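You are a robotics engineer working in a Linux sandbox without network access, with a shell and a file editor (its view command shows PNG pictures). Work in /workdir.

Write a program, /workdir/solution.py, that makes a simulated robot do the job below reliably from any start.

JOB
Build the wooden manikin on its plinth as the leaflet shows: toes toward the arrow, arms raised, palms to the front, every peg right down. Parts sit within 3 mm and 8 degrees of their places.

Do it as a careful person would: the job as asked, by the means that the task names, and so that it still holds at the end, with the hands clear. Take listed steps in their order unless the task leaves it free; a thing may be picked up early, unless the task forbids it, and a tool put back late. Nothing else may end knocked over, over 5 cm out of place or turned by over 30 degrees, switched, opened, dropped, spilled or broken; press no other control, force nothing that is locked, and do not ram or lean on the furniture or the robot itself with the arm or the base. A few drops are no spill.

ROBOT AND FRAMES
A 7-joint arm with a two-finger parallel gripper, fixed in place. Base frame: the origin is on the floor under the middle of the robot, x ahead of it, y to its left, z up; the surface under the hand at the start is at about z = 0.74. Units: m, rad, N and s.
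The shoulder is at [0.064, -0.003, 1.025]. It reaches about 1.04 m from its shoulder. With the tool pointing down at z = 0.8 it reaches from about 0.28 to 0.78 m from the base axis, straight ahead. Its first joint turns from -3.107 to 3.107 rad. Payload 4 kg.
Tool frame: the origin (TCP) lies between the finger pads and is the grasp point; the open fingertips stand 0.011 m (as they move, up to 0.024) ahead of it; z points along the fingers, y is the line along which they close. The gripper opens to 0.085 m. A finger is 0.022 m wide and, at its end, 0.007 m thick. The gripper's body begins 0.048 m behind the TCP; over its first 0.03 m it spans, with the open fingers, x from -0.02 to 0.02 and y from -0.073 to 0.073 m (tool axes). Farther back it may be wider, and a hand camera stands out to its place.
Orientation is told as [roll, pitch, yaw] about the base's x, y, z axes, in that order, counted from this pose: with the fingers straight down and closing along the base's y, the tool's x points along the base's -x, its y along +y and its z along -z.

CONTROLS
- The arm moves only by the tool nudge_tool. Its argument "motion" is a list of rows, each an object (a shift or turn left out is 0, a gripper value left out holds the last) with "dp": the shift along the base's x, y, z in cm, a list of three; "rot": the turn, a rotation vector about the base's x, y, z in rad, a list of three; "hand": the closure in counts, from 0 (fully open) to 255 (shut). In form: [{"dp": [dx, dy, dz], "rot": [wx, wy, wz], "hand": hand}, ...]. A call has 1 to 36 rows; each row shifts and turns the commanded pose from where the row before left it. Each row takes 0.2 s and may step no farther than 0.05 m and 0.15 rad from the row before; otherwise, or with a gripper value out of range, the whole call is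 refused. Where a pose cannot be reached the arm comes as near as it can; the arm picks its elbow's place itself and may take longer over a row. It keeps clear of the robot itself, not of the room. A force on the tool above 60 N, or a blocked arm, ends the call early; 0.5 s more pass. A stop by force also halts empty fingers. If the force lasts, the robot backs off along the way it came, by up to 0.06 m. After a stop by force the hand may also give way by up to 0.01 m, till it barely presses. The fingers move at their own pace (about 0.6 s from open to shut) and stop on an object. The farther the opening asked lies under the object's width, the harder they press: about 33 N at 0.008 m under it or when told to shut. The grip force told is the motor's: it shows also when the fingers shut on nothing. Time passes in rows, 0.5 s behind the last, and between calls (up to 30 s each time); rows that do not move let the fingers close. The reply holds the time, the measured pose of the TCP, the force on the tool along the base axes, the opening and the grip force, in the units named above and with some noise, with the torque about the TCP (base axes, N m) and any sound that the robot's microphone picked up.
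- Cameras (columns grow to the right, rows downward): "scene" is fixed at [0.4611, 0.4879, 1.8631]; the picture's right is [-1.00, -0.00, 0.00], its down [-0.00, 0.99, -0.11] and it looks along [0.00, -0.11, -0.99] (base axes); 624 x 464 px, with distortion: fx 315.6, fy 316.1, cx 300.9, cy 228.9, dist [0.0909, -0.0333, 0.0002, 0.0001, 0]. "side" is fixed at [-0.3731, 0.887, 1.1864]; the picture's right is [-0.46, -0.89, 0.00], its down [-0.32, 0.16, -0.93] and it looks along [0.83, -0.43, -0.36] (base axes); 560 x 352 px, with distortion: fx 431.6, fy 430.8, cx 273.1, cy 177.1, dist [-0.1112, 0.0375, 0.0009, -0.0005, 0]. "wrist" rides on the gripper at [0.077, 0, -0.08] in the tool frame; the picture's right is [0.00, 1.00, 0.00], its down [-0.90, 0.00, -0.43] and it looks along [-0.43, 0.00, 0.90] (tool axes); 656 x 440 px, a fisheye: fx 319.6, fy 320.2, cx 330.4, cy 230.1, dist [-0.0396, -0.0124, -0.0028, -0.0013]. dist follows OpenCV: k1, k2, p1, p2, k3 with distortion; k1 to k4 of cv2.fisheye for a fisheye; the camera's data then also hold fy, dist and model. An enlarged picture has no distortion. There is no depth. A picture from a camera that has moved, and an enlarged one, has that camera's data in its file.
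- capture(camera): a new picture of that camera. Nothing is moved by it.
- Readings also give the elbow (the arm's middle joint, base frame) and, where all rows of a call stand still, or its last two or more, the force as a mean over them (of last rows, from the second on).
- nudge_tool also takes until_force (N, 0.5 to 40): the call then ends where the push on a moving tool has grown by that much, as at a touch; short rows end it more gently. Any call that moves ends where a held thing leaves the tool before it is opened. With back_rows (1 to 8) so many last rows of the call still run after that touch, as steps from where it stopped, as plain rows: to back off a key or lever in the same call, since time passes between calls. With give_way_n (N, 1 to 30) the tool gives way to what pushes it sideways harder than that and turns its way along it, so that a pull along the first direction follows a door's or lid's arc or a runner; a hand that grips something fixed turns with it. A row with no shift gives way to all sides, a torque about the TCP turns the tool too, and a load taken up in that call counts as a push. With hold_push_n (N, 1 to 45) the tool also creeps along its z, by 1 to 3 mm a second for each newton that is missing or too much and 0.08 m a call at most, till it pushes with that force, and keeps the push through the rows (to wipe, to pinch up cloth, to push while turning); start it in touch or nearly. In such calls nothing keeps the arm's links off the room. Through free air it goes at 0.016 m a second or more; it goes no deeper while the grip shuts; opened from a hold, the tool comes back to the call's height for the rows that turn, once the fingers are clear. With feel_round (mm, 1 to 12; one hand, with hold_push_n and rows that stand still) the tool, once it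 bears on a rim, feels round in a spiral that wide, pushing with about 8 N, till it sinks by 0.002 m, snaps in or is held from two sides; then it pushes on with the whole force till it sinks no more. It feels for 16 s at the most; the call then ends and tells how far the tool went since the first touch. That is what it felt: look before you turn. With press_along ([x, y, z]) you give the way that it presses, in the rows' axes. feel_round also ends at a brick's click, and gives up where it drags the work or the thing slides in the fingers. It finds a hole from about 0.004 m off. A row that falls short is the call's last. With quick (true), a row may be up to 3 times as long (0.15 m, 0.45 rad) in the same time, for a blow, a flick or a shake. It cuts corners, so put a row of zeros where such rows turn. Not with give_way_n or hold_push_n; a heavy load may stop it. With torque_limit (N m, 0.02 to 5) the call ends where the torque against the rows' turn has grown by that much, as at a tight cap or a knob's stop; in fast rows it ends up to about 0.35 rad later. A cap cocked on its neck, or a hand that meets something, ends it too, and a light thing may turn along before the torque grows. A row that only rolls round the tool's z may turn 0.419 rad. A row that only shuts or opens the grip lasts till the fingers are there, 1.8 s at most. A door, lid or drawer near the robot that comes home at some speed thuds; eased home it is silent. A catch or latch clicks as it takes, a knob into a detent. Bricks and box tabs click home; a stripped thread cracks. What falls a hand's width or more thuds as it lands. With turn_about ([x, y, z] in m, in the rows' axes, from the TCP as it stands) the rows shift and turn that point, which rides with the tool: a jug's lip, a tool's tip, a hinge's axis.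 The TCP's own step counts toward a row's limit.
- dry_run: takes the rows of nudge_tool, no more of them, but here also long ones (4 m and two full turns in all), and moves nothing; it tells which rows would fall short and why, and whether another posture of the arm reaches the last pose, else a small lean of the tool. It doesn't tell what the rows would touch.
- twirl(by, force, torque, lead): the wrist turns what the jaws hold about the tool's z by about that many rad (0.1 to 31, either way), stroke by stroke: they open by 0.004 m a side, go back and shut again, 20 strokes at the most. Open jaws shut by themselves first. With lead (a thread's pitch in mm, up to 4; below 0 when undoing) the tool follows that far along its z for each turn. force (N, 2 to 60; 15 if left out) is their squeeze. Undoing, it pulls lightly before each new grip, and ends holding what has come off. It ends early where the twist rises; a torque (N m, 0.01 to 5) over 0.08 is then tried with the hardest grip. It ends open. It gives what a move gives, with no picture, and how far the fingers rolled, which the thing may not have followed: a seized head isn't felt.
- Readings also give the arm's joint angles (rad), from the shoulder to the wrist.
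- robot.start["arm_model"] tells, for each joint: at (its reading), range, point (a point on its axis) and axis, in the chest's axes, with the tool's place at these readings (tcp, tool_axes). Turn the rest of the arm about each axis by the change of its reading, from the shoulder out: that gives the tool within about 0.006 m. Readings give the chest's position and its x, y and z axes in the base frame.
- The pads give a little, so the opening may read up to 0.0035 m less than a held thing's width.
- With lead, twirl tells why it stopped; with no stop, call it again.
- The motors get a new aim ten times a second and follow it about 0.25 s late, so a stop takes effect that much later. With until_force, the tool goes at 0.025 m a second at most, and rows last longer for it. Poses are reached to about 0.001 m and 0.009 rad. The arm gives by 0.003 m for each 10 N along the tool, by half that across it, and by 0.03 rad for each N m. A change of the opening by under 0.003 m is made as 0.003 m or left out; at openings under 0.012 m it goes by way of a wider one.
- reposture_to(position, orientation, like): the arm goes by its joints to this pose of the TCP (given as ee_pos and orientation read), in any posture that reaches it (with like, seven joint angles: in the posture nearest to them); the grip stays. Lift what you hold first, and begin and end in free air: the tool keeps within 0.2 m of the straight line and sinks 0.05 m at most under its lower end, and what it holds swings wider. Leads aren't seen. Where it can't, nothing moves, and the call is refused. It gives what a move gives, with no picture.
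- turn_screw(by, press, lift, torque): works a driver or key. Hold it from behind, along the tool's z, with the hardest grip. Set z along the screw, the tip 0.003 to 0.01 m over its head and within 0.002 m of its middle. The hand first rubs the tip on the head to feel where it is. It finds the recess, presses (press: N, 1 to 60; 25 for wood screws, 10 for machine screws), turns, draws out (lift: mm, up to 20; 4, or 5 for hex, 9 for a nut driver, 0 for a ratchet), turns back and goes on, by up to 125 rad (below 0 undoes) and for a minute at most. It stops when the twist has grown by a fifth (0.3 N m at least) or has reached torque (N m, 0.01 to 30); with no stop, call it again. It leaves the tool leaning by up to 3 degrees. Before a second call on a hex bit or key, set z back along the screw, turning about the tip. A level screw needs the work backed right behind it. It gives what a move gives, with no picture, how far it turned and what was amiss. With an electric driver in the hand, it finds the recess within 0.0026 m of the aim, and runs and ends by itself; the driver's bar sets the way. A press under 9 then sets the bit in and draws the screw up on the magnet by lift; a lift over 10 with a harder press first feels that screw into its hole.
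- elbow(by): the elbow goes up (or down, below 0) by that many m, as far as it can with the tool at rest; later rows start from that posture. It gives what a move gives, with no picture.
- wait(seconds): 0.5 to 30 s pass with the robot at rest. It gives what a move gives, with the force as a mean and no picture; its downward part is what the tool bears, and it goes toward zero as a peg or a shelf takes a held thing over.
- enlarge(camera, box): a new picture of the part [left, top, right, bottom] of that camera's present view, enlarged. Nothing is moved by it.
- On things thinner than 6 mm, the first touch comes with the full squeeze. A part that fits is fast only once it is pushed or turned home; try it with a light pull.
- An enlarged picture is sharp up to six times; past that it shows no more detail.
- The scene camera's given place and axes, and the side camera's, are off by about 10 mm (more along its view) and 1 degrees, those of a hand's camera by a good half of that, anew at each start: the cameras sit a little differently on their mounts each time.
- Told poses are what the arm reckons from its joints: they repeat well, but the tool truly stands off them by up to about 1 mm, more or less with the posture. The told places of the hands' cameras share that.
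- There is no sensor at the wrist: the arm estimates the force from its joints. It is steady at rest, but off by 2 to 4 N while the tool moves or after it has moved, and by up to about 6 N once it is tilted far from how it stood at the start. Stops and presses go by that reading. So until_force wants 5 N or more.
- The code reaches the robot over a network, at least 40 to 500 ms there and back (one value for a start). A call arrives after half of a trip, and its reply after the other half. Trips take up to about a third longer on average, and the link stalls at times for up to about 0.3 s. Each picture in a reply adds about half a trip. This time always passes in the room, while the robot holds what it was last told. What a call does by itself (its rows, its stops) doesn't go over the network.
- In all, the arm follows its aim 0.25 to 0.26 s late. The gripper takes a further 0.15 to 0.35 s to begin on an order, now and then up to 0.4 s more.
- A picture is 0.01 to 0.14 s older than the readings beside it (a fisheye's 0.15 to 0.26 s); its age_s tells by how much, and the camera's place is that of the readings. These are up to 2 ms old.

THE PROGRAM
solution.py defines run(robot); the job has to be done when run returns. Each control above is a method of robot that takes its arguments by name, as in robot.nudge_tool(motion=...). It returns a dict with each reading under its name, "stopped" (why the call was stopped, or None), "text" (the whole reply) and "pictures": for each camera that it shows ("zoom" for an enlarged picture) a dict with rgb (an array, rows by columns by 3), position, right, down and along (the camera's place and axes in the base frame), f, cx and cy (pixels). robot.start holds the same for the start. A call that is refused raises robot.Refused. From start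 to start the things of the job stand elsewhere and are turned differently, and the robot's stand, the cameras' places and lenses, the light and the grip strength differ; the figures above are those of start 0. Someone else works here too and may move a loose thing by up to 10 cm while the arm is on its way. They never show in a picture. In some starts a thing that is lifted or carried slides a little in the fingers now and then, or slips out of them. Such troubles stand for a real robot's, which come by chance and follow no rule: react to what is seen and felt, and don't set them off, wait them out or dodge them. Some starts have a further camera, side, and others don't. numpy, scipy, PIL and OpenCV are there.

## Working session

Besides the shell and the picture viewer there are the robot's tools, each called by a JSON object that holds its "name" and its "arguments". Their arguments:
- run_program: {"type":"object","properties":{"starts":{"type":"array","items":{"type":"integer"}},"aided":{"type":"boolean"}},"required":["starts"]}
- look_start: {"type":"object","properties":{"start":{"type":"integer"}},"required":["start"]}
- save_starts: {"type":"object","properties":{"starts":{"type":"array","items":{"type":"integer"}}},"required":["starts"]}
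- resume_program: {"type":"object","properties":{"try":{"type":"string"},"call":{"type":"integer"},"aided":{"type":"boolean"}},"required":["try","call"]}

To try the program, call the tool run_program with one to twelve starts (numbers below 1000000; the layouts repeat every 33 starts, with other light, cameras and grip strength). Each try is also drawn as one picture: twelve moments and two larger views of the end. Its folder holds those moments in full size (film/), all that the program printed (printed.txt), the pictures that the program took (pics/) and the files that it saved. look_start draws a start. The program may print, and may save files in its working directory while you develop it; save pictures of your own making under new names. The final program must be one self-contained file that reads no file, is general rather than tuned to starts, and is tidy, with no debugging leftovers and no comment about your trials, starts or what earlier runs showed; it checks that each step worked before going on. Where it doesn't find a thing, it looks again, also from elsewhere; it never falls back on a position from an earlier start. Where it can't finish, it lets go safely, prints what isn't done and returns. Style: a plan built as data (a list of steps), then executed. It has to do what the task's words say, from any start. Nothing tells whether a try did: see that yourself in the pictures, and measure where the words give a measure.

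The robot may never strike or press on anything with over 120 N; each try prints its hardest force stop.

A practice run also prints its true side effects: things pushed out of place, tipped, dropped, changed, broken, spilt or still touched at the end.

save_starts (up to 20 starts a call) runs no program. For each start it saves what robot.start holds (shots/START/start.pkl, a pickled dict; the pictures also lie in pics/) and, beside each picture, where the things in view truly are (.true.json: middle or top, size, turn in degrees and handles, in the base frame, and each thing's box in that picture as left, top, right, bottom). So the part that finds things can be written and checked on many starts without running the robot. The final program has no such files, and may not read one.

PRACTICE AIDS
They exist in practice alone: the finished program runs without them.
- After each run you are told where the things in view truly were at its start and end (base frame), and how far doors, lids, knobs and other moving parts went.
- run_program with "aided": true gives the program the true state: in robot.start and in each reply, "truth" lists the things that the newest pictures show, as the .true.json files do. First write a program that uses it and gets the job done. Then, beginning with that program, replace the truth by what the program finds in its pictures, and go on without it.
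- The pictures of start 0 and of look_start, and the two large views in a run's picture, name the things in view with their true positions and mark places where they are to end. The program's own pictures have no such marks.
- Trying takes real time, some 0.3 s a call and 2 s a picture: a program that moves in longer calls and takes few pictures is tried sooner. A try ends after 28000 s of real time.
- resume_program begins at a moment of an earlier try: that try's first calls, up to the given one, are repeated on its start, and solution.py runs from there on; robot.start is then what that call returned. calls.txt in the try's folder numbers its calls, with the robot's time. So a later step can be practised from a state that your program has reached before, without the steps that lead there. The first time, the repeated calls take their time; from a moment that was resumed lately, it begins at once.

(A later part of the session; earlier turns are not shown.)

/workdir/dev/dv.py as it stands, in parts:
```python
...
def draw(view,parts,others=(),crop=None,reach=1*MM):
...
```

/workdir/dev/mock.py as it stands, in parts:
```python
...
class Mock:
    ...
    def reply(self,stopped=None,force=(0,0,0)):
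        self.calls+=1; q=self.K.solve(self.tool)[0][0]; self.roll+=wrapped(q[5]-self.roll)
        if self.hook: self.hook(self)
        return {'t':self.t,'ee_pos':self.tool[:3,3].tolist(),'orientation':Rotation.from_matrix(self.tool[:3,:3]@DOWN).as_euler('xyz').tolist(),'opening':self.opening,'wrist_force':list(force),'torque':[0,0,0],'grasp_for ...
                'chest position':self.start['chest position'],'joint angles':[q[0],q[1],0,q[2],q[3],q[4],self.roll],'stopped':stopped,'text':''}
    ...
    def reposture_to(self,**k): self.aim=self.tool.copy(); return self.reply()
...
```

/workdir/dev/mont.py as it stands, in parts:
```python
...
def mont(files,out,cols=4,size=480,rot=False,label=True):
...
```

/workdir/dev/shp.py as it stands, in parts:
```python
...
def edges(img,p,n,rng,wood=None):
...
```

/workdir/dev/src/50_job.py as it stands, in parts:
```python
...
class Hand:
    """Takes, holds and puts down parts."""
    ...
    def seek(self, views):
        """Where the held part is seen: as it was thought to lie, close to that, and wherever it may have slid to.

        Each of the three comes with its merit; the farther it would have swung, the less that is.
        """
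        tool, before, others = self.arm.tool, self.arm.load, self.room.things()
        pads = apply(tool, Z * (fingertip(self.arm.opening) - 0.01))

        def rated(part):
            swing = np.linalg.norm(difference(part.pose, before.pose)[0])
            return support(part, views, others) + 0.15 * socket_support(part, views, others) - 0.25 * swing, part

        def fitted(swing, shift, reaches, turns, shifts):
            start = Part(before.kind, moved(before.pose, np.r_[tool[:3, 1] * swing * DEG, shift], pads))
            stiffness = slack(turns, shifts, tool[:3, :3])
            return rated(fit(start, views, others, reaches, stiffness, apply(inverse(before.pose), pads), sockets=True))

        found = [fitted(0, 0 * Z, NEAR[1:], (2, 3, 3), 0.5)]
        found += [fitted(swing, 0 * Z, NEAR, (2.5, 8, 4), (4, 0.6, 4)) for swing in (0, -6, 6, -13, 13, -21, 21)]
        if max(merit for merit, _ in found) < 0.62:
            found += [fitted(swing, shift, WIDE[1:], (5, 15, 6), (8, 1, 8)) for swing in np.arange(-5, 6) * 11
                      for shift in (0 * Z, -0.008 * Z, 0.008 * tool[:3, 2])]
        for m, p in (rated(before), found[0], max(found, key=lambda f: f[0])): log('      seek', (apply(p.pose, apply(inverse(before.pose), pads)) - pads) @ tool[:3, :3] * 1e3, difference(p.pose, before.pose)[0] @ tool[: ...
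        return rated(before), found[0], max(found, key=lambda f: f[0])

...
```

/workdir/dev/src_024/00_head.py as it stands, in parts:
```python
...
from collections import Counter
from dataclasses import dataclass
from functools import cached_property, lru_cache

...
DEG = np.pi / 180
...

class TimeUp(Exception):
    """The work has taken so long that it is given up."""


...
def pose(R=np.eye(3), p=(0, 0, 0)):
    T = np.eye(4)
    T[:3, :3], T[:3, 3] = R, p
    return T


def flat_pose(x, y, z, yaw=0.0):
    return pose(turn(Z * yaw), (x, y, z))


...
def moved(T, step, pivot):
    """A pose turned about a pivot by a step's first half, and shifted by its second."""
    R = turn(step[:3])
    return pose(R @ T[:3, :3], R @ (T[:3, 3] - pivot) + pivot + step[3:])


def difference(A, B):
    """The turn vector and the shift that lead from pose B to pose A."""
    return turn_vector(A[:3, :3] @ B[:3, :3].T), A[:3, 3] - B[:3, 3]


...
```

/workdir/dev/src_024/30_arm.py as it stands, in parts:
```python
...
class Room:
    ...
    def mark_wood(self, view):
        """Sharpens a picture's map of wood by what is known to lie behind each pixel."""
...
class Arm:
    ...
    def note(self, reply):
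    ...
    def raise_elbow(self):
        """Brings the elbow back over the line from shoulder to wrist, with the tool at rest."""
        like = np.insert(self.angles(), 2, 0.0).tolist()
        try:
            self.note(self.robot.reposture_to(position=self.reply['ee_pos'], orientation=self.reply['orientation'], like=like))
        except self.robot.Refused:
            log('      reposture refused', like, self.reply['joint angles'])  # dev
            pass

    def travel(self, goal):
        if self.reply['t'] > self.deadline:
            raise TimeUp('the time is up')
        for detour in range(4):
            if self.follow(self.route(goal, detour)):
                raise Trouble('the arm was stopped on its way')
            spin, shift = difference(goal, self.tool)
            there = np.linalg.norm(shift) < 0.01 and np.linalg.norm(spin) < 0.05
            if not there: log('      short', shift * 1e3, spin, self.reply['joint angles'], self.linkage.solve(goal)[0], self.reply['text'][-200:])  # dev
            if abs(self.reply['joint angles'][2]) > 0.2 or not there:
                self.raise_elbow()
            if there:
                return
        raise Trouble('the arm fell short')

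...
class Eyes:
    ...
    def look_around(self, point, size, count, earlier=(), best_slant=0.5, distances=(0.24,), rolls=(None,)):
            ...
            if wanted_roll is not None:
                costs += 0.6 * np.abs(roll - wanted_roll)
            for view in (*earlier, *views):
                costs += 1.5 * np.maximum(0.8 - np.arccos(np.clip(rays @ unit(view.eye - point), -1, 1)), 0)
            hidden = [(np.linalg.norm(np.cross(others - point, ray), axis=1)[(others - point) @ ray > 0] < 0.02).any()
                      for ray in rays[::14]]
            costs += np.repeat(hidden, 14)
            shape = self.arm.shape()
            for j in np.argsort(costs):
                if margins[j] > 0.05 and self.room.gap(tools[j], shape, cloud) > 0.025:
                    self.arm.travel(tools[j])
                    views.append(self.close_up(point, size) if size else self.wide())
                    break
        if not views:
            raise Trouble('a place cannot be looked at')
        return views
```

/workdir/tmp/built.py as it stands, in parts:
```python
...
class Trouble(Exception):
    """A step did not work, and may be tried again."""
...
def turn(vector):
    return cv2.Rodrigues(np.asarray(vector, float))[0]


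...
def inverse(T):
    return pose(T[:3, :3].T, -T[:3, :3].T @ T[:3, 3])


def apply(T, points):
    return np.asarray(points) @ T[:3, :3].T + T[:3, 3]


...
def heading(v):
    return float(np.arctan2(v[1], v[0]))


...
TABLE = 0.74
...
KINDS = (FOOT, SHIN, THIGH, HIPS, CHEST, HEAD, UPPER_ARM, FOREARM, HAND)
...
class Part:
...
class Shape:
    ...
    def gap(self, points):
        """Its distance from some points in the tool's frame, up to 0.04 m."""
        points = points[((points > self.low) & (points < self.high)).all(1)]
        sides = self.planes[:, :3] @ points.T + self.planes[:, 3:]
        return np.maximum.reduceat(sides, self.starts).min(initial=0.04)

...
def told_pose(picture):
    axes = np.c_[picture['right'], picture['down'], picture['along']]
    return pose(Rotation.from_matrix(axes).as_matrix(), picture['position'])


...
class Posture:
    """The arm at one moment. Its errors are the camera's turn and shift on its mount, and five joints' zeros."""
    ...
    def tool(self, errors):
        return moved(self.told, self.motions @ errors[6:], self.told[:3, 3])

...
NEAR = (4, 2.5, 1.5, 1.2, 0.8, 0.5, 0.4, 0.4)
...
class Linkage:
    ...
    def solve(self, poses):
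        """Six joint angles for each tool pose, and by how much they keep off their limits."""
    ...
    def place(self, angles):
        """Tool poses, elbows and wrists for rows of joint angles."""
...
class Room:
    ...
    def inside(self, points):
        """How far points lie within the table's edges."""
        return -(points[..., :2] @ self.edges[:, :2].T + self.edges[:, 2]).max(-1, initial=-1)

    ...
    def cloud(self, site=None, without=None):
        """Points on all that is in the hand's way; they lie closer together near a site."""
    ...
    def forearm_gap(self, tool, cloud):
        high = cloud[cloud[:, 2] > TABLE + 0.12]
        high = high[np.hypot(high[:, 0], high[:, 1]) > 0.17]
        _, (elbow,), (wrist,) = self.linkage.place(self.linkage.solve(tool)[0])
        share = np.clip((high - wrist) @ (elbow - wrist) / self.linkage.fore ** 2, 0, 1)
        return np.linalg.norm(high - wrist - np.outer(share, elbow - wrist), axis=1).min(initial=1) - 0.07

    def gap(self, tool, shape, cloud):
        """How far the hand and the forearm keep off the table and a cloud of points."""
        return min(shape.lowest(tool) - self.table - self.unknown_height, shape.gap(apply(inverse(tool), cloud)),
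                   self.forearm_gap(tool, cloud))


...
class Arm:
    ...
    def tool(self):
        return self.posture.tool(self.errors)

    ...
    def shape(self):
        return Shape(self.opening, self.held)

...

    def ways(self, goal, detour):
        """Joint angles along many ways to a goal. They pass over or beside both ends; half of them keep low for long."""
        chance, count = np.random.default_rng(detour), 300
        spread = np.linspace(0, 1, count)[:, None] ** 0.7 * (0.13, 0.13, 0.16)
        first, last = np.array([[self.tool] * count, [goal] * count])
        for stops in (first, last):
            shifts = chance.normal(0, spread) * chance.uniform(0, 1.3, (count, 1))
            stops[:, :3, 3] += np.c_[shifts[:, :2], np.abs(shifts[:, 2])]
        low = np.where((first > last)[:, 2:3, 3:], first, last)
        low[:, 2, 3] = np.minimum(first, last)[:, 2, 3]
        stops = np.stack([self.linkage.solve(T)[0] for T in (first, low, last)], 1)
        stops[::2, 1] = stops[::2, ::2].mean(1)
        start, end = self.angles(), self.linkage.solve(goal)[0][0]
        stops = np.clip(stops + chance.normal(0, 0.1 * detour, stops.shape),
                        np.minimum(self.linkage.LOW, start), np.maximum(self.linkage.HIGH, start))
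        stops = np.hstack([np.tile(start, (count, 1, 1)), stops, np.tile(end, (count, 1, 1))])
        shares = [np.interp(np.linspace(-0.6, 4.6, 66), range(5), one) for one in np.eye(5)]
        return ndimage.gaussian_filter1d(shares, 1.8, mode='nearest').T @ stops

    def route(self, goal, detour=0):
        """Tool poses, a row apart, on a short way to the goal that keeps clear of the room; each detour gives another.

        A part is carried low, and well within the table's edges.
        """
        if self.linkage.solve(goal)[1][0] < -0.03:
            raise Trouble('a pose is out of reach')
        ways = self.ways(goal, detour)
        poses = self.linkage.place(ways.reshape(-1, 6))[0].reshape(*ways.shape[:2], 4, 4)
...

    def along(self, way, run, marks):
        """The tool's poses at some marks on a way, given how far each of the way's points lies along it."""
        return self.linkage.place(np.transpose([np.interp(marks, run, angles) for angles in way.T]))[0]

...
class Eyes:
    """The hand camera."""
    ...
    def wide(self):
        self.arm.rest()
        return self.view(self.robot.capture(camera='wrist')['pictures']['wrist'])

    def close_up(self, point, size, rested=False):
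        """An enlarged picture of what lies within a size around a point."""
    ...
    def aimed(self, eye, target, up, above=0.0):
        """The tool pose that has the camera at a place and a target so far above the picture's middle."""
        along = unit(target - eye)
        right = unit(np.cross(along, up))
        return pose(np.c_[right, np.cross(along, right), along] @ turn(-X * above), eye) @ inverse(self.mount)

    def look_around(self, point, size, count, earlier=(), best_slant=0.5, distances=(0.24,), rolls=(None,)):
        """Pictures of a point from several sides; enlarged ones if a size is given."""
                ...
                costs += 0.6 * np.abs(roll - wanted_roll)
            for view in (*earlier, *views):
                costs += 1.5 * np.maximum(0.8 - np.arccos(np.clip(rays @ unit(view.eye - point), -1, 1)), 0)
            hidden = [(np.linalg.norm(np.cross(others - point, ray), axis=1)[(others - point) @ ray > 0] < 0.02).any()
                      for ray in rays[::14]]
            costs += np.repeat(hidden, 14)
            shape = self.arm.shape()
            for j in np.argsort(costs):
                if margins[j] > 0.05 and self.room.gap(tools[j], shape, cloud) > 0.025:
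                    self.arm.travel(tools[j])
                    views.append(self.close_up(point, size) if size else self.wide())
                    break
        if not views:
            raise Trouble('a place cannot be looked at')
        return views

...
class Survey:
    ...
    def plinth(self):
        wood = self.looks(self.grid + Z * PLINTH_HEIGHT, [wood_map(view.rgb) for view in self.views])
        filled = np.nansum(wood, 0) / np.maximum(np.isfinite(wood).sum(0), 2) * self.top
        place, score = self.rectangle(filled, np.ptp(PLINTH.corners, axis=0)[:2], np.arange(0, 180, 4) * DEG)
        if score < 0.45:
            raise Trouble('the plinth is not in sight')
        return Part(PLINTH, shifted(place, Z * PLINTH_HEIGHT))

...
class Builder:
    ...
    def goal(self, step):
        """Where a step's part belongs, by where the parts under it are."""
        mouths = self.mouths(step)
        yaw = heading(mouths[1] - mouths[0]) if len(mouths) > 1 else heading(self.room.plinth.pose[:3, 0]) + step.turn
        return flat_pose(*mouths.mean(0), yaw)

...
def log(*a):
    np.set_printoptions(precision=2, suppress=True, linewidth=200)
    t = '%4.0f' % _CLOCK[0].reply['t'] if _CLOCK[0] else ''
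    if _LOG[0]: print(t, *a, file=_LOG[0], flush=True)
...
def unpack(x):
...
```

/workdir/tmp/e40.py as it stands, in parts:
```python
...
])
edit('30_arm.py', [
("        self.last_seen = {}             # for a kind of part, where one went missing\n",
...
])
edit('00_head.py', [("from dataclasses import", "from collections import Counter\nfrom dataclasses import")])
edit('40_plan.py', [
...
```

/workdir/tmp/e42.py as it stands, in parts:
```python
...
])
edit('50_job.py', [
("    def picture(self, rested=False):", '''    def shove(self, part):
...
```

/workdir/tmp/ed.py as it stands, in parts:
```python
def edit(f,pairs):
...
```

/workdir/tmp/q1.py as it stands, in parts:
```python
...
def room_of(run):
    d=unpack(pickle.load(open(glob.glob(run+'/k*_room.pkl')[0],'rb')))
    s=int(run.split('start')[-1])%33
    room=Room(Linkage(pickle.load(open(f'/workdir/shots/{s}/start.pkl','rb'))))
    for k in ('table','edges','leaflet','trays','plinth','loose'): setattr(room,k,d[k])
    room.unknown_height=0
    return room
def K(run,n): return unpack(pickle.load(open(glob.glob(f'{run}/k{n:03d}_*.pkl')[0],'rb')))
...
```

```bash
cd /workdir && cat dev/src/40_plan.py
```

```text
# ---------------------------------------------------------------- choosing grips

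STANDOFF, LIFT = 0.05, 0.045      # how far the empty hand goes straight along its fingers, and a part straight up
OPEN_BY = 6.5 * MM                # how much wider than a part the fingers open


def backed_off(tools, distance=STANDOFF):
    return tools @ flat_pose(0, 0, -distance)


def raised(tools, height=LIFT):
    return flat_pose(0, 0, height) @ tools


def hanging(point):
    """The tool pointing down at a point, with its camera on the side away from the robot."""
    return pose(turn(Z * (heading(point) + np.pi)) @ DOWN, point)


def pointing(point, tilts):
    """Poses of the tool, from all sides and at some tilts, that have its shut fingertips at a point."""
    return backed_off(np.array([pose(turn(Z * side) @ turn(Y * tilt) @ turn(Z * roll) @ DOWN, point) for tilt, side, roll
                                in itertools.product(tilts, *[np.arange(8) * np.pi / 4] * 2)]), fingertip(0.0))


@lru_cache(maxsize=None)
def grip_table(kind):
    """All grips on a kind of part: the tool's poses in the part's frame, the widths and the costs."""
    poses, widths, costs = [], [], []
    for point, line, cost in kind.grips:
        along = np.arange(-0.07, 0.07, 0.0001)
        inside = along[np.min([beyond(planes, point + np.outer(along, line)) for planes in kind.faces], 0) < 0]
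        middle, width = point + line * (inside[0] + inside[-1]) / 2, inside[-1] - inside[0]
        down = unit(np.cross(line, np.cross(line, Z if abs(line[2]) < 0.9 else Y)))
        for y, angle in itertools.product((line, -line), np.arange(24) * np.pi / 12):
            z = turn(line * angle) @ down
            R = np.c_[np.cross(y, z), y, z]
            for bite, aside in (*itertools.product((4, 7, 12), (-6.5, 0, 6.5)), (3, -8), (3, 8)):
                poses.append(pose(R, middle - R @ (aside * MM, 0, fingertip(width) - bite * MM)))
                widths.append(width)
                costs.append(cost + {3: 0.9, 4: 0.45, 7: 0.12, 12: 0}[bite] + 0.3 * (aside != 0))
    return np.array(poses), np.array(widths), np.array(costs)


@lru_cache(maxsize=None)
def grip_fits(kind, k):
    """Whether the fingers meet the part where the grip means them to, and nowhere else."""
    poses, widths, _ = grip_table(kind)
    return Shape(widths[k] + 1.6 * MM).gap(apply(inverse(poses[k]), kind.skin)) > 0


class Site:
    """A pose of a part, with what each grip costs there: for taking the part, or for leaving it."""

    def __init__(self, room, kind, T, cloud, final=False, leeway=0.0):
        self.room, self.kind, self.pose, self.cloud, self.final = room, kind, T, cloud, final
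        self.leeway = leeway                            # how much closer to things the fingers may come than in a plan
        self.risk = 3.0 if T[2, 2] > 0.99 else 2.0      # the cost of putting the part down here; on its peg it may topple
        self.surcharges = {}

    @cached_property
    def costs(self):
        grips, widths, _ = grip_table(self.kind)
        return self.rough_costs(self.pose @ grips, widths, self.leeway)

    def rough_costs(self, tools, widths, leeway):
        """Costs from reach, tilt and the table alone; inf where a grip is out of the question."""
        tilt = np.arccos(np.clip(-tools[:, 2, 2], -1, 1))
        costs = np.where(tilt < 78 * DEG + 150 * leeway, 0.5 * (tilt / (60 * DEG)) ** 2, np.inf)
        floor = min(self.room.table, apply(self.pose, self.kind.corners)[:, 2].min())
        for width in np.unique(widths.round(3)):
            those = np.flatnonzero((widths.round(3) == width) & np.isfinite(costs))
            height = np.minimum(Shape(width).lowest(tools[those]), Shape(min(width + OPEN_BY, FULL_OPENING)).lowest(tools[those]))
            costs[those] += self.nearness(height - floor + leeway + 0.6 * MM)
        those = np.flatnonzero(np.isfinite(costs))
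        if len(those):
            margin = np.min([self.room.linkage.solve(T)[1] for T in (tools[those], backed_off(tools[those]), raised(tools[those]))], 0)
            costs[those] += np.where(margin > 0.02 - 30 * leeway, 1.5 * np.maximum(0.3 - margin, 0), np.inf)
        if self.final:
            sight = unit(tools[:, :3] @ (0.077, 0, -0.08, 1) - self.pose[:3, 3])
            slant = np.arccos(sight[:, 2]) / DEG
            costs += np.maximum(slant - 35, 0) / 30 + np.maximum(14 - slant, 0) / 60
            if not self.kind.sockets:   # only its peg shows how it lies in the fingers
                costs += np.maximum(33 - slant, 0) / 12
        return costs

    @staticmethod
    def nearness(gap):
        return np.where(gap > 1.2 * MM, 0.7 * np.clip(1 - gap / (5 * MM), 0, 1), np.inf)

    def surcharge(self, tool, width, leeway):
        """What the nearness of other things adds to a grip's cost."""
        shut, wide = Shape(width), Shape(min(width + OPEN_BY, FULL_OPENING))
        gap = np.inf
        for T, shape in ((tool, wide), (raised(tool, 0.02), shut), (raised(tool), shut),
                         (backed_off(tool, 0.022), wide), (backed_off(tool), wide)):
            gap = min(gap, shape.gap(apply(inverse(T), self.cloud)) + leeway, self.room.forearm_gap(T, self.cloud))
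            if gap < 1.2 * MM:
                break
        return float(self.nearness(gap))

    def extra(self, k):
        if k not in self.surcharges:
            grips, widths, _ = grip_table(self.kind)
            self.surcharges[k] = self.surcharge(self.pose @ grips[k], widths[k], self.leeway) if grip_fits(self.kind, k) else np.inf
        return self.surcharges[k]

    def cost_as_held(self, held, width):
        """What it costs to leave a part here as it lies in the fingers; this may come closer to things than a plan."""
        tool = self.pose @ inverse(held.pose)
        cost = self.rough_costs(tool[None], np.array([width]), 1 * MM)[0]
        return cost + self.surcharge(tool, width, 1 * MM) if cost < np.inf else cost


@dataclass
class Move:
    cost: float
    grip: np.ndarray      # the tool's pose in the part's frame
    width: float
    target: Site


class Planner:
    def __init__(self, room):
        self.room = room

    def goal_sites(self, kind, goal, without=None):
        cloud = self.room.cloud(apply(goal, kind.middle), without)
        return [Site(self.room, kind, goal @ T, cloud, True) for T in kind.turns]

    def best_move(self, source, targets, onward, limit=np.inf):
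        """The cheapest way to carry a part from a site to one of some others, each with a cost to go on from it."""
        grips, widths, own = grip_table(source.kind)
        usable = np.flatnonzero(own + source.costs < limit)
        costs = np.array([target.costs[usable] + more for target, more in zip(targets, onward)]) + (own + source.costs)[usable]
        best, open_ways = None, np.argwhere(costs < limit)
        for j, i in open_ways[np.argsort(costs[costs < limit])]:
            cost, k = costs[j, i], usable[i]
            if cost >= limit:
                break
            if cost + source.extra(k) < limit and cost + source.extra(k) + targets[j].extra(k) < limit:
                best = Move(cost + source.extra(k) + targets[j].extra(k), grips[k], widths[k], targets[j])
                limit = best.cost - 0.05
        return best

    def free_places(self, near, without=None, count=2):
        """Places on the table with room around them, in easy reach."""
        grid = plane_grid((0.3, 0), 0.7, 0.015, TABLE).reshape(-1, 3)
        radius = np.linalg.norm(grid[:, :2], axis=1)
        grid = grid[(radius > 0.36) & (radius < 0.74) & (grid[:, 0] > 0.15) & (self.room.inside(grid) > 0.07)]
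        room_around = cKDTree(self.room.cloud(without=without)[:, :2]).query(grid[:, :2])[0]
        merit = (np.minimum(room_around, 0.1) - 0.05 * np.linalg.norm(grid - near, axis=1)
                 - 0.15 * np.abs(np.linalg.norm(grid[:, :2], axis=1) - 0.55)
                 - 0.4 * np.maximum(0.22 - np.linalg.norm(grid - self.room.plinth.middle, axis=1), 0)
                 - (room_around < 0.05))
        places = []
        for _ in range(count):
            places.append(grid[merit.argmax()])
            merit -= np.linalg.norm(grid - places[-1], axis=1) < 0.15
        return places

    def sites(self, kind, ups, place, without=None):
        """The poses of a part on the table at a place, with each of some directions of its own pointing up."""
        cloud = self.room.cloud(place, without)
        return [Site(self.room, kind, raised(kind.resting(up, yaw, *place[:2]), self.room.table - TABLE), cloud)
                for up in ups for yaw in np.arange(8) * np.pi / 4]

    def next_move(self, part, goal):
        """The next thing to do with a loose part: into its place if that goes well, else to a better rest."""
        kind, up = part.kind, part.pose[2, :3]
        source = Site(self.room, kind, part.pose, self.room.cloud(part.middle, part), leeway=0.5 * MM)
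        goals = self.goal_sites(kind, goal, part)
        best = self.best_move(source, goals, np.zeros(len(goals)))
        if best and best.cost < 3.2 or not self.best_move(source, [source], [0]):
            return best
        steady = kind.steady[np.argmax(kind.steady @ up)]
        up = up if steady @ up > np.cos(8 * DEG) else steady
        ups = [up, *(rest for rest in kind.rests if rest @ up < np.cos(8 * DEG))]
        places = self.free_places(part.middle, part)
        for place in places:
            rests = self.sites(kind, ups, place, part)
            targets, onward = goals, np.zeros(len(goals))
            for _ in range(4):
                moves = [self.best_move(rest, targets, onward) for rest in rests]
                targets = goals + rests
                onward = np.r_[np.zeros(len(goals)),
                               [move.cost + rest.risk if move else np.inf for rest, move in zip(rests, moves)]]
                best = self.best_move(source, targets, onward, best.cost if best else np.inf) or best
                if best:
                    return best
        return self.tumble(source, self.sites(kind, thinned(unit(self.room.chance.normal(size=(99, 3))), 0.8), places[0], part))

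    def tumble(self, source, sites):
        """A last resort: the part is turned as nearly upright as a grip allows, and then left to settle as it may."""
        return self.best_move(source, sites, [15 - 4 * site.pose[2, 2] for site in sites])

    def rest_for(self, held, width, near):
        """Where and how to put down a part as it lies in the fingers."""
        places = self.free_places(near)
        rests = [rest for place in places for rest in self.sites(held.kind, held.kind.rests, place)]
        costs = [rest.cost_as_held(held, width) + rest.risk for rest in rests]
        if min(costs) < np.inf:
            return rests[np.argmin(costs)]
        tool = hanging(places[0])
        tool = raised(tool, self.room.table - Shape(min(width + OPEN_BY, FULL_OPENING), held).lowest(tool))
        return Site(self.room, held.kind, tool @ held.pose, rests[0].cloud)

    def pressing_pose(self, part):
        """The pose in which the shut fingertips rest on a built part, right above its peg."""
        top = part.kind.corners[np.hypot(*part.kind.corners[:, :2].T) < 0.01, 2].max()
        cloud, shape = self.room.cloud(part.middle, part), Shape(0.0)
        tools = pointing(apply(part.pose, Z * top), (0, 0.25))
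        merits = [min(self.room.gap(raised(tool, -4 * MM), shape, cloud), 0.015, margin / 20) - 0.1 * tool[2, 2]
                  for tool, margin in zip(tools, self.room.linkage.solve(tools)[1])]
        return tools[np.argmax(merits)]

    def shifts_out(self, part, cloud):
        """The ways along which a part can be shoved without meeting anything; those that end in the open come first."""
        own, found = apply(part.pose, part.kind.sparse_skin), []
        around = cKDTree(cloud[cloud[:, 2] > own[:, 2].min() + 3 * MM])
        for angle, length in itertools.product(np.arange(16) * np.pi / 8, (0.025, 0.055)):
            shift = turn(Z * angle) @ X * length
            gaps, end = around.query(own + np.linspace(0, shift, 9)[:, None])[0].min(1), part.middle + shift
            if gaps.min() > min(gaps[0] - 0.5 * MM, 5 * MM) and self.room.inside(end) > min(self.room.inside(part.middle), 0.08):
                found.append((min(gaps[-1], 0.03) + 0.4 * min(np.linalg.norm(end - self.room.plinth.middle), 0.2)
                              - 0.6 * abs(np.linalg.norm(end[:2]) - 0.55) + self.room.chance.uniform(0, 0.008), shift))
        return [shift for _, shift in sorted(found, key=lambda f: -f[0])]

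    def stroke(self, part):
        """Where the shut fingertips begin and end a stroke that shoves a part out of a tight place, and its shift."""
        room, shape, own = self.room, Shape(0.0), part.skin
        cloud = room.cloud(part.middle, part)
        tools = pointing(part.middle, (0.1, 0.4, 0.7, 0.95, 1.15))
        tools[:, 2, 3] += max(own[:, 2].min(), room.table) + 2.5 * MM - shape.lowest(tools)
        both = np.vstack([cloud, own])
        for shift in self.shifts_out(part, cloud):
            way = unit(shift)
            behind = ((part.middle - own) @ way).max()
            for play in (0.015, 0.028):
                starts, ends = (pose(p=offset - way * behind) @ tools for offset in (-way * play, shift - way * 0.01))
                margins = np.min([room.linkage.solve(T)[1] for T in (starts, ends, backed_off(starts), backed_off(ends))], 0)
                for start, end in zip(starts[margins > 0.03], ends[margins > 0.03]):
                    if (all(room.gap(backed_off(start, back), shape, both) > 1.5 * MM for back in (0, 0.02, STANDOFF))
                            and all(room.gap(T, shape, cloud) > 1.5 * MM
                                    for T in (backed_off(end), *line_between(start, end, 0.012)[::-1]))):
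                        return start, end, shift
        raise Trouble(f'the fingers cannot get at the {part.kind.name}')
```

```bash
cd /workdir && sed -n 136,156p runs/024_start112/log.txt | cut -c1-260; awk '$2>790 && $2<815' runs/024_start112/calls.txt | cut -c1-120; cat tmp/q1.py | head -40
```

```text
 738       seek [-0.08 -0.01  0.13] [ 0.11  0.02 -0.01] 0.87
 738       seek [-0.08 -0.01  0.13] [ 0.11  0.02 -0.01] 0.87
 738    slid? 0.1 mm, 0.85 -> 0.87
 738    miss [-0.17  0.71 -0.92]
 759    socket foot [-0.26  0.13 -0.35] [-0.38  0.02 -0.18] 0.95
 759    SITS left shin [-0.02  0.06  0.01] [ 0.21  0.13 -0.4 ] 0.90
 759 == right thigh cost 1.22 final w 24.3 tilts 12 75 tcp [18.21 -0.05 37.25]
 783    at pick [-0.04 -0.18  0.06] [-0.04  0.09  0.04] 0.97
 790    open 7.1 [ 0.31 -0.37  0.62]
 792    closed 24.4 for 24.3 [ 0.  -0.8  0.1] 35.7
 806       reposture refused [0.42463502822103116, 0.9889803904596058, 0.0, 1.4597135636288976, -1.1381574425221448, 1.5773248414361252, 2.498048606407581] [-0.148, 1.545, -1.454, 1.433, 0.199, 1.047, 1.55]
 815       seek [ 0. -0. -0.] [0. 0. 0.] 0.49
 815       seek [-0.33  0.01 -1.05] [-0.46 -0.49 -0.16] 0.83
 815       seek [ 0.03 -0.16 -2.26] [ 0.6  -1.01  0.06] 0.93
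 815    socket shin [0.28 0.15 0.04] [0.13 0.16 0.07] 0.91
 828    lined up 3 [-0.33 -0.19 -0.37] [ 0.31 -0.4  -0.09]
 828       seek [-0. -0. -0.] [0. 0. 0.] 0.95
 828       seek [-0.05  0.    0.08] [ 0.24 -0.14 -0.03] 0.95
 828       seek [-0.05  0.    0.08] [ 0.24 -0.14 -0.03] 0.95
 828    slid? 0.1 mm, 0.95 -> 0.95
 830    lined up 0 [-0.33 -0.19 -0.37] [ 0.31 -0.4  -0.09]
429 790.5 s nudge_tool
430 791.7 s nudge_tool
431 794.0 s nudge_tool
432 804.3 s nudge_tool
433 805.9 s nudge_tool
434 807.2 s wait
435 807.3 s enlarge
436 807.5 s enlarge
437 809.1 s nudge_tool
438 813.9 s reposture_to
import sys; sys.path.insert(0,'/workdir/dev')
from dv import *
import time
def room_of(run):
    d=unpack(pickle.load(open(glob.glob(run+'/k*_room.pkl')[0],'rb')))
    s=int(run.split('start')[-1])%33
    room=Room(Linkage(pickle.load(open(f'/workdir/shots/{s}/start.pkl','rb'))))
    for k in ('table','edges','leaflet','trays','plinth','loose'): setattr(room,k,d[k])
    room.unknown_height=0
    return room
def K(run,n): return unpack(pickle.load(open(glob.glob(f'{run}/k{n:03d}_*.pkl')[0],'rb')))
if __name__=='__main__':
    run='/workdir/runs/018_start30'; room=room_of(run)
    room.loose=[p for p in room.loose if p.kind is not FOOT]
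    views=K(run,7)[2]
    for v in views: room.mark_wood(v)
    for vs in (views[:3],views[3:]):
        t=time.time(); part,share=identify(np.array((.753,.004,.764)),vs,room,[FOOT],False); print(part and part.middle,share,time.time()-t)
    corners,wide=K(run,30)
    room.built={'a':K(run,17)[1]}
    for v in wide: room.mark_wood(v)
    sv=Survey(room,corners,wide); pts,sh=sv.wood()
    found=heaps(pts,sh,room.parts(),[])
    print([(np.round(s[:2]*1e3),int(w),bool(g)) for (s,w),g in zip(found,sv.glare([f[0] for f in found]))])
    ims=[(v.wood*255).astype(np.uint8)[...,None].repeat(3,2) for v in views[:4]]
    for v in wide:
        c=v.pixels(room.plinth.middle)
        if (c>30).all() and (c<v.size-30).all():
            ims+=[cv2.resize(cv2.getRectSubPix(im,(120,120),(float(c[0]),float(c[1]))),(360,360)) for im in (v.raw[...,::-1].copy(),(v.wood*255).astype(np.uint8)[...,None].repeat(3,2))]
    mont(ims,'/workdir/tmp/a.png',6,280)
```

```bash
cd /workdir && cat tmp/p2.py | head -30; cat tmp/ed.py; sed -n 451p runs/024_start118/log.txt
```

```text
import os; os.environ['OMP_NUM_THREADS']=os.environ['OPENBLAS_NUM_THREADS']='1'
import sys; sys.path.insert(0,'/workdir/dev')
from mock import *
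LOG[0]=sys.stdout
def builder(s,upto=0,keep_part=None):
    robot=Mock(s); B=Builder(robot); R=room_file(s)
    for k in ('table','edges','leaflet','trays','plinth','loose'): setattr(B.room,k,R[k])
    room=B.room; room.unknown_height=0
    for step in ([PLAN[i] for i in upto] if isinstance(upto,list) else PLAN[:upto]):
        c=[p for p in room.loose if p.kind is step.kind]
        if keep_part is not None: c.sort(key=lambda p:-np.linalg.norm(p.middle[:2]-keep_part))
        if c: room.loose.remove(c[0])
        room.built[step.name]=Part(step.kind,B.goal(step))
    return B
def edit(f,pairs):
    f='/workdir/dev/src/'+f if '/' not in f else f
    s=open(f).read()
    for a,b in pairs:
        if isinstance(a,tuple):
            assert s.count(a[0])==1,(f,s.count(a[0]),a[0])
            i=s.index(a[0]); j=s.index(a[1],i+1) if a[1] else len(s); s=s[:i]+b+s[j:]
        else:
            assert s.count(a)==1,(f,s.count(a),a)
            s=s.replace(a,b)
    open(f,'w').write(s)
1814       reposture refused [1.5006094242815171, 0.1359060384031635, 0.0, 1.4418730972395541, 0.6298613252485133, 1.3190596441067708, 0.5229034811704251] [1.173, 0.157, -0.393, 1.429, 0.7, 1.358, 0.475]
```

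```bash
cd /workdir && cat > tmp/g2.py <<'E'
from q1 import *
run='/workdir/runs/024_start118'; room=room_of(run)
name,things,view,load=K(run,79)
room.loose=[]; room.built={str(i):p for i,p in enumerate(things) if p.kind in KINDS}; room.built['h']=K(run,82)[1]
v=K(run,82)[2][-1]
class R: start=pickle.load(open('/workdir/shots/19/start.pkl','rb'))
arm=Arm(R,room); arm.posture=v.posture; arm.errors=v.errors; arm.opening=v.opening
arm.reply=dict(arm.reply); q=room.linkage.solve(arm.tool)[0][0]; arm.reply['joint angles']=[*q[:2],0,*q[2:]]
eyes=Eyes.__new__(Eyes); eyes.arm=arm; eyes.room=room; eyes.mount=inverse(Posture(R.start,R.start['arm_model']).told)@told_pose(R.start['pictures']['wrist'])
print(q, arm.tool[:3,3])
def travel(goal):
    print('goal',goal[:3,3],room.linkage.solve(goal), room.gap(goal,arm.shape(),room.cloud()))
    t=time.time()
    try: r=arm.route(goal); print(len(r),time.time()-t)
    except Trouble as e: print(e,time.time()-t); raise
    arm.posture.told=goal; q=room.linkage.solve(arm.tool)[0][0]; arm.reply['joint angles']=[*q[:2],0,*q[2:]]
arm.travel=travel
eyes.close_up=lambda *a: type('V',(),dict(eye=(arm.tool@eyes.mount)[:3,3]))
eyes.look_around(room.plinth.middle,0.23,2,distances=(0.3,))
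E
cd tmp && python3 g2.py 2>&1 | tail -8 | cut -c1-200
```

```text
    self.arm.travel(tools[j])
    ~~~~~~~~~~~~~~~^^^^^^^^^^
  File "/workdir/tmp/g2.py", line 14, in travel
    try: r=arm.route(goal); print(len(r),time.time()-t)
           ~~~~~~~~~^^^^^^
  File "/workdir/tmp/built.py", line 1022, in route
    raise Trouble('there is no clear way')
lib.Trouble: there is no clear way
```

```bash
cd /workdir/tmp && python3 g2.py 2>&1 | head -6 | cut -c1-200; cat >> g2.py <<'E'
E
python3 - <<'E' 2>&1 | tail -30 | cut -c1-200
s=open('/workdir/tmp/g2.py').read().replace("eyes.look_around(room.plinth.middle,0.23,2,distances=(0.3,))","")
exec(s)
G=[]
def tr(g): G.append(g); travel(g)
arm.travel=tr
try: eyes.look_around(room.plinth.middle,0.23,2,distances=(0.3,))
except Trouble: pass
goal=G[-1]; shape=arm.shape(); cloud=room.cloud()
print('ends',[room.gap(T,shape,cloud) for T in (arm.tool,goal)], room.forearm_gap(goal,cloud), goal[:3,2], room.plinth.middle)
ways=arm.ways(goal,0)
res=[]
for w in ways[:300:6]:
    P=room.linkage.place(w)[0]
    res.append((min(shape.gap(apply(inverse(T),cloud)) for T in P[::2]),min(room.forearm_gap(T,cloud) for T in P[::2])))
print(np.round(np.array(sorted(res,key=min))[-5:],3))
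E
```

```text
[ 0.41   0.584  1.03  -0.877  1.829  0.009] [0.389 0.394 1.174]
goal [0.47  0.498 0.944] (array([[ 0.699,  1.053,  0.539, -0.393,  1.699,  0.231]]), array([0.239])) 0.028616677346578905
10 0.04977536201477051
goal [0.282 0.548 0.927] (array([[ 1.471,  0.746,  1.307,  0.627,  1.158, -0.736]]), array([0.149])) 0.03707792045689922
there is no clear way 2.156715154647827
Traceback (most recent call last):
[ 0.41   0.584  1.03  -0.877  1.829  0.009] [0.389 0.394 1.174]
goal [0.47  0.498 0.944] (array([[ 0.699,  1.053,  0.539, -0.393,  1.699,  0.231]]), array([0.239])) 0.028616677346578905
10 0.04815483093261719
goal [0.282 0.548 0.927] (array([[ 1.471,  0.746,  1.307,  0.627,  1.158, -0.736]]), array([0.149])) 0.03707792045689922
there is no clear way 2.2103817462921143
ends [np.float64(0.028495581429169532), np.float64(0.03707792045689922)] 0.16757608607384916 [ 0.536 -0.042 -0.843] [0.399 0.546 0.75 ]
[[-0.023  0.116]
 [-0.023  0.143]
 [-0.018  0.11 ]
 [-0.018  0.148]
 [-0.006  0.108]]
```

```bash
cd /workdir/tmp && python3 - <<'E'
from ed import edit
edit('30_arm.py',[
(("    def ways(self, goal, detour):","        low = np.where("),
'''    def ways(self, goal, detour, width):
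        """Joint angles along many ways to a goal. They pass over or beside both ends; half of them keep low for long."""
        chance, count = np.random.default_rng(detour), 300
        spread = np.linspace(0, width, count)[:, None] ** 0.7 * (0.13, 0.13, 0.16)
        first, last = np.array([[self.tool] * count, [goal] * count])
        shifts = chance.normal(0, spread, (2, count, 3)) * chance.uniform(0, 1.3, (2, count, 1))
        shifts[1, ::3] = shifts[0, ::3]
        shifts[..., 2] = np.abs(shifts[..., 2])
        first[:, :3, 3] += shifts[0]
        last[:, :3, 3] += shifts[1]
'''),
(("    def route(self, goal, detour=0):","    def along(self"),
'''    def ranked(self, ways):
        """Some ways, each with how many rows along it its points lie; the shortest come first.

        A part is best carried low, and well within the table's edges.
        """
        poses = self.linkage.place(ways.reshape(-1, 6))[0].reshape(*ways.shape[:2], 4, 4)
        moves, places = np.diff(poses, axis=1, prepend=poses[:, :1]), poses[..., :3, 3]
        rows = np.maximum(np.linalg.norm(moves[..., :3, 3], axis=2) / 0.04,
                          np.linalg.norm(moves[..., :3, :3], axis=(2, 3)) / 0.17)
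        height = places[..., 2] - TABLE
        risk = height / 0.08 + 8 * np.maximum(1 - self.room.inside(places) / (0.08 + height / 2), 0)
        return [(ways[k], np.cumsum(rows[k])) for k in np.argsort((rows * (1 + risk * bool(self.held))).sum(1))]

    def route(self, goal, detour=0):
        """Tool poses, a row apart, on a short way to the goal that keeps clear of the room; each detour gives another."""
        if self.linkage.solve(goal)[1][0] < -0.03:
            raise Trouble('a pose is out of reach')
        shape, cloud = self.shape(), self.room.cloud()
        ends = [min(self.room.gap(T, shape, cloud), 0.03) for T in (self.tool, goal)]
        least, best = 1.0, None         # how much of the room to spare a way gives up, and that way
        for way, run in (found for width in (1, 3, 5) for found in self.ranked(self.ways(goal, detour, width))):
            marks = np.linspace(0, run[-1], int(run[-1] * 2) + 2)
            marks = marks[np.argsort(np.arange(len(marks)) * 0.382 % 1)]
            worst = 0.0
            for mark, T in zip(marks, self.along(way, run, marks)):
                wanted = min(0.03, ends[0] + 0.004 * mark, ends[1] + 0.004 * (run[-1] - mark))
                worst = max(worst, (wanted - 0.002 - self.room.gap(T, shape, cloud)) / (0.002 + 0.6 * max(wanted, 0)))
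                if worst >= least:
                    break
            else:
                count = int(run[-1]) + 2
                eased = np.interp(np.arange(1, count + 2), (0, 2, count, count + 2), (0, 1, count - 1, count))
                least, best = worst, [*self.along(way, run, eased * run[-1] / count), goal]
                if not least:
                    break
        if not best:
            raise NoWay('there is no clear way')
        if least: log('      tight way %.2f' % least)  # dev
        return best

'''),
('''                if margins[j] > 0.05 and self.room.gap(tools[j], shape, cloud) > 0.025:
                    self.arm.travel(tools[j])
                    views.append(self.close_up(point, size) if size else self.wide())
                    break
''','''                if margins[j] > 0.05 and self.room.gap(tools[j], shape, cloud) > 0.025:
                    self.arm.travel(tools[j])
                    views.append(self.close_up(point, size) if size else self.wide())
                    break
'''),
])
edit('30_arm.py',[("raise NoWay('there is no clear way')","raise Trouble('there is no clear way')")])
E
cat > g3.py <<'E'
s=open('/workdir/tmp/g2.py').read().replace("eyes.look_around(room.plinth.middle,0.23,2,distances=(0.3,))","").replace("print('goal'","0 and print('goal'")
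exec(s)
import built, lib
rng=np.random.default_rng(0)
cloud=room.cloud(); shape=arm.shape(); P=[]
while len(P)<40:
    pt=room.plinth.middle+Z*rng.choice([0,0,.1,.3]); sl=rng.choice([.2,.5,.75,1]); sd=rng.uniform(0,6.3)
    T=eyes.aimed(pt+np.array([np.sin(sl)*np.cos(sd),np.sin(sl)*np.sin(sd),np.cos(sl)])*rng.choice([.22,.3,.38]),pt,turn(Z*(heading(pt)+rng.uniform(-1.8,1.8)))@X,.2)
    if room.linkage.solve(T)[1][0]>.05 and room.gap(T,shape,cloud)>.025: P.append(T)
try: eyes.look_around(room.plinth.middle,0.23,2,distances=(0.3,))
except Trouble: pass
for T in P:
    try: travel(T)
    except Trouble: arm.posture.told=T; q=room.linkage.solve(arm.tool)[0][0]; arm.reply['joint angles']=[*q[:2],0,*q[2:]]
E
cat ../dev/dv.py | head -20; python3 g3.py 2>&1 | tail -50 | cut -c1-12 | tr '\n' '|'
```

```text
from lib import *
from data import load
KN={'foot':FOOT,'shin':SHIN,'thigh':THIGH,'hips':HIPS,'chest':CHEST,'head':HEAD,'upper arm':UPPER_ARM,'forearm':FOREARM,'hand':HAND}
def kind_of(t): return KN.get(t['name'].replace('manikin ',''),PLINTH)
def views_of(s):
    T,L=load(s)
    st=pickle.load(open(f'/workdir/shots/{s}/start.pkl','rb'))
    tool=pose(Rotation.from_euler('xyz',st['orientation']).as_matrix()@DOWN,st['ee_pos'])
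    mount=inverse(tool)@told_pose(st['pictures']['wrist'])
    return T,[(tag,P,View(p,told_pose(p)@inverse(mount),.085,np.eye(4))) for tag,P,p in L]
def draw(view,parts,others=(),crop=None,reach=1*MM):
    im=view.rgb[...,::-1].astype(np.uint8).copy()
    for part in parts:
        pts,_,_,m,c=edge_misses(view,part,reach,others)
        for q,mm,cc in zip(view.pixels(pts),m,c):
            cv2.circle(im,tuple(np.round(q*8).astype(int)),8,(0,200,0) if cc>.3 and abs(mm)<.4*MM else (0,0,255),-1,cv2.LINE_AA,3)
    if crop:
        u=view.pixels(parts[0].skin); c=(u.min(0)+u.max(0))/2; h=(u.max(0)-u.min(0)).max()/2+crop
        im=cv2.getRectSubPix(im,(int(2*h),int(2*h)),(float(c[0]),float(c[1])))
    return im
[ 0.41   0.5|10 0.0581750|29 3.1250896|23 1.4491717|16 0.3650405|29 0.2698009|32 0.0604996|25 0.0547397|15 0.0391645|10 0.0321056|18 0.1212167|12 0.2518944|38 0.7399749|47 0.0766892|17 0.0403246|46 1.6267106|29 1.5968539|27 0.0558266|28 0.5699040|16 0.4041066|17 0.1923298|11 0.1026887|10 0.0335738|40 0.0690588|37 0.3708040|13 0.0365903|12 0.0719122|16 0.4723887|9 0.10908508|32 1.6249718|32 0.7469213|19 0.5778007|11 0.0354490|11 0.0492227|32 0.5912656|40 0.9886710|10 0.0326590|8 0.03176927|38 1.4992837|38 2.1570436|38 0.0675563|29 0.0566148|28 0.7219402|
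```

```bash
cd /workdir/tmp && python3 - <<'E'
from ed import edit
edit('00_head.py',[('''class TimeUp(Exception):''','''class NoWay(Trouble):
    """The arm cannot get to a pose from where it is."""


class TimeUp(Exception):''')])
edit('30_arm.py',[("raise Trouble('there is no clear way')","raise NoWay('there is no clear way')"),
('''            for j in np.argsort(costs):
                if margins[j] > 0.05 and self.room.gap(tools[j], shape, cloud) > 0.025:
                    self.arm.travel(tools[j])
                    views.append(self.close_up(point, size) if size else self.wide())
                    break
''','''            free = (tools[j] for j in np.argsort(costs) if margins[j] > 0.05 and self.room.gap(tools[j], shape, cloud) > 0.025)
            for tool in itertools.islice(free, 0, 30, 10):
                with suppress(NoWay):
                    self.arm.travel(tool)
                    views.append(self.close_up(point, size) if size else self.wide())
                    break
'''),
(("        try:\n            self.note(self.robot.reposture_to(","    def travel("),
'''        with suppress(self.robot.Refused):
            self.note(self.robot.reposture_to(position=self.reply['ee_pos'], orientation=self.reply['orientation'], like=like))
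        log('      reposture', np.array(like), np.array(self.reply['joint angles']))  # dev

'''),
("raise Trouble('the arm fell short')","raise NoWay('the arm fell short')"),
("raise Trouble('a pose is out of reach')","raise NoWay('a pose is out of reach')"),
])
edit('00_head.py',[("from dataclasses import dataclass\n","from contextlib import suppress\nfrom dataclasses import dataclass\n")])
edit('50_job.py',[
('''        def fitted(swing, shift, reaches, turns, shifts):
            start = Part(before.kind, moved(before.pose, np.r_[tool[:3, 1] * swing * DEG, shift], pads))
''','''        def fitted(swing, shift, reaches, turns, shifts, roll=0):
            rolled = before.pose @ flat_pose(0, 0, 0, roll * DEG)
            start = Part(before.kind, moved(rolled, np.r_[tool[:3, 1] * swing * DEG, shift], pads))
'''),
('''        if max(merit for merit, _ in found) < 0.62:
''','''        if max(merit for merit, _ in found) < 0.75 and before.kind.ways == 2:
            found += [fitted(swing, 0 * Z, NEAR, 8, (4, 0.6, 4), roll) for swing in (0, -10, 10) for roll in (-40, -20, 20, 40)]
        if max(merit for merit, _ in found) < 0.62:
'''),
])
E
cat > g4.py <<'E'
from q1 import *
import lib
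class A: pass
def test(run,n):
    d=K(run,n); room=room_of(run); room.loose=[]
    if len(d)==3: views,before=d[1],d[2]
    else: views,before=[d[2]],d[3]
    for v in views: room.mark_wood(v)
    arm=A(); arm.tool=views[-1].tool; arm.load=before; arm.opening=views[-1].opening
    h=Hand.__new__(Hand); h.arm=arm; h.room=room
    t=time.time(); r=h.seek(views)
    print(run[-12:],n,before.kind.name,[round(m,2) for m,_ in r],np.round(difference(r[2][1].pose,before.pose)[0]@before.pose[:3,:3]/DEG,1),np.round((r[2][1].middle-before.middle)*1e3,1),'%.1fs'%(time.time()-t))
    return draw(views[-1],[r[2][1]]),r[2][1],views[-1].tool
if __name__=='__main__':
    ims=[]
    for f in sorted(glob.glob('/workdir/runs/018_start24/k*_held.pkl')+glob.glob('/workdir/runs/024*/k*_held.pkl')):
        d=unpack(pickle.load(open(f,'rb')))
        if d[0].kind.ways==2: ims.append(test(os.path.dirname(f),int(f.split('/k')[-1][:3]))[0])
    mont(ims,'/workdir/tmp/a.png',6,300)
E
python3 g4.py 2>&1 | tail -40
```

```text
Traceback (most recent call last):
  File "/workdir/tmp/g4.py", line 18, in <module>
    if d[0].kind.ways==2: ims.append(test(os.path.dirname(f),int(f.split('/k')[-1][:3]))[0])
                                          ^^
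NameError: name 'os' is not defined. Did you forget to import 'os'?
```

```bash
cd /workdir/tmp && sed -i 's/^import lib/import lib,os/' g4.py && python3 g4.py 2>&1 | tail -40
```

```text
/018_start24 96 hand [np.float64(0.23), np.float64(0.23), np.float64(0.34)] [13.7  1.5  0. ] [0.6 6.5 1.8] 1.0s
/018_start24 97 hand [np.float64(0.08), np.float64(0.08), np.float64(0.35)] [13.4  1.7  0.6] [-5.3 -4.1  1.6] 0.9s
024_start118 76 hand [np.float64(0.2), np.float64(0.37), np.float64(0.59)] [-2.2  2.5 30.5] [-0.1  0.   0.7] 1.9s
```

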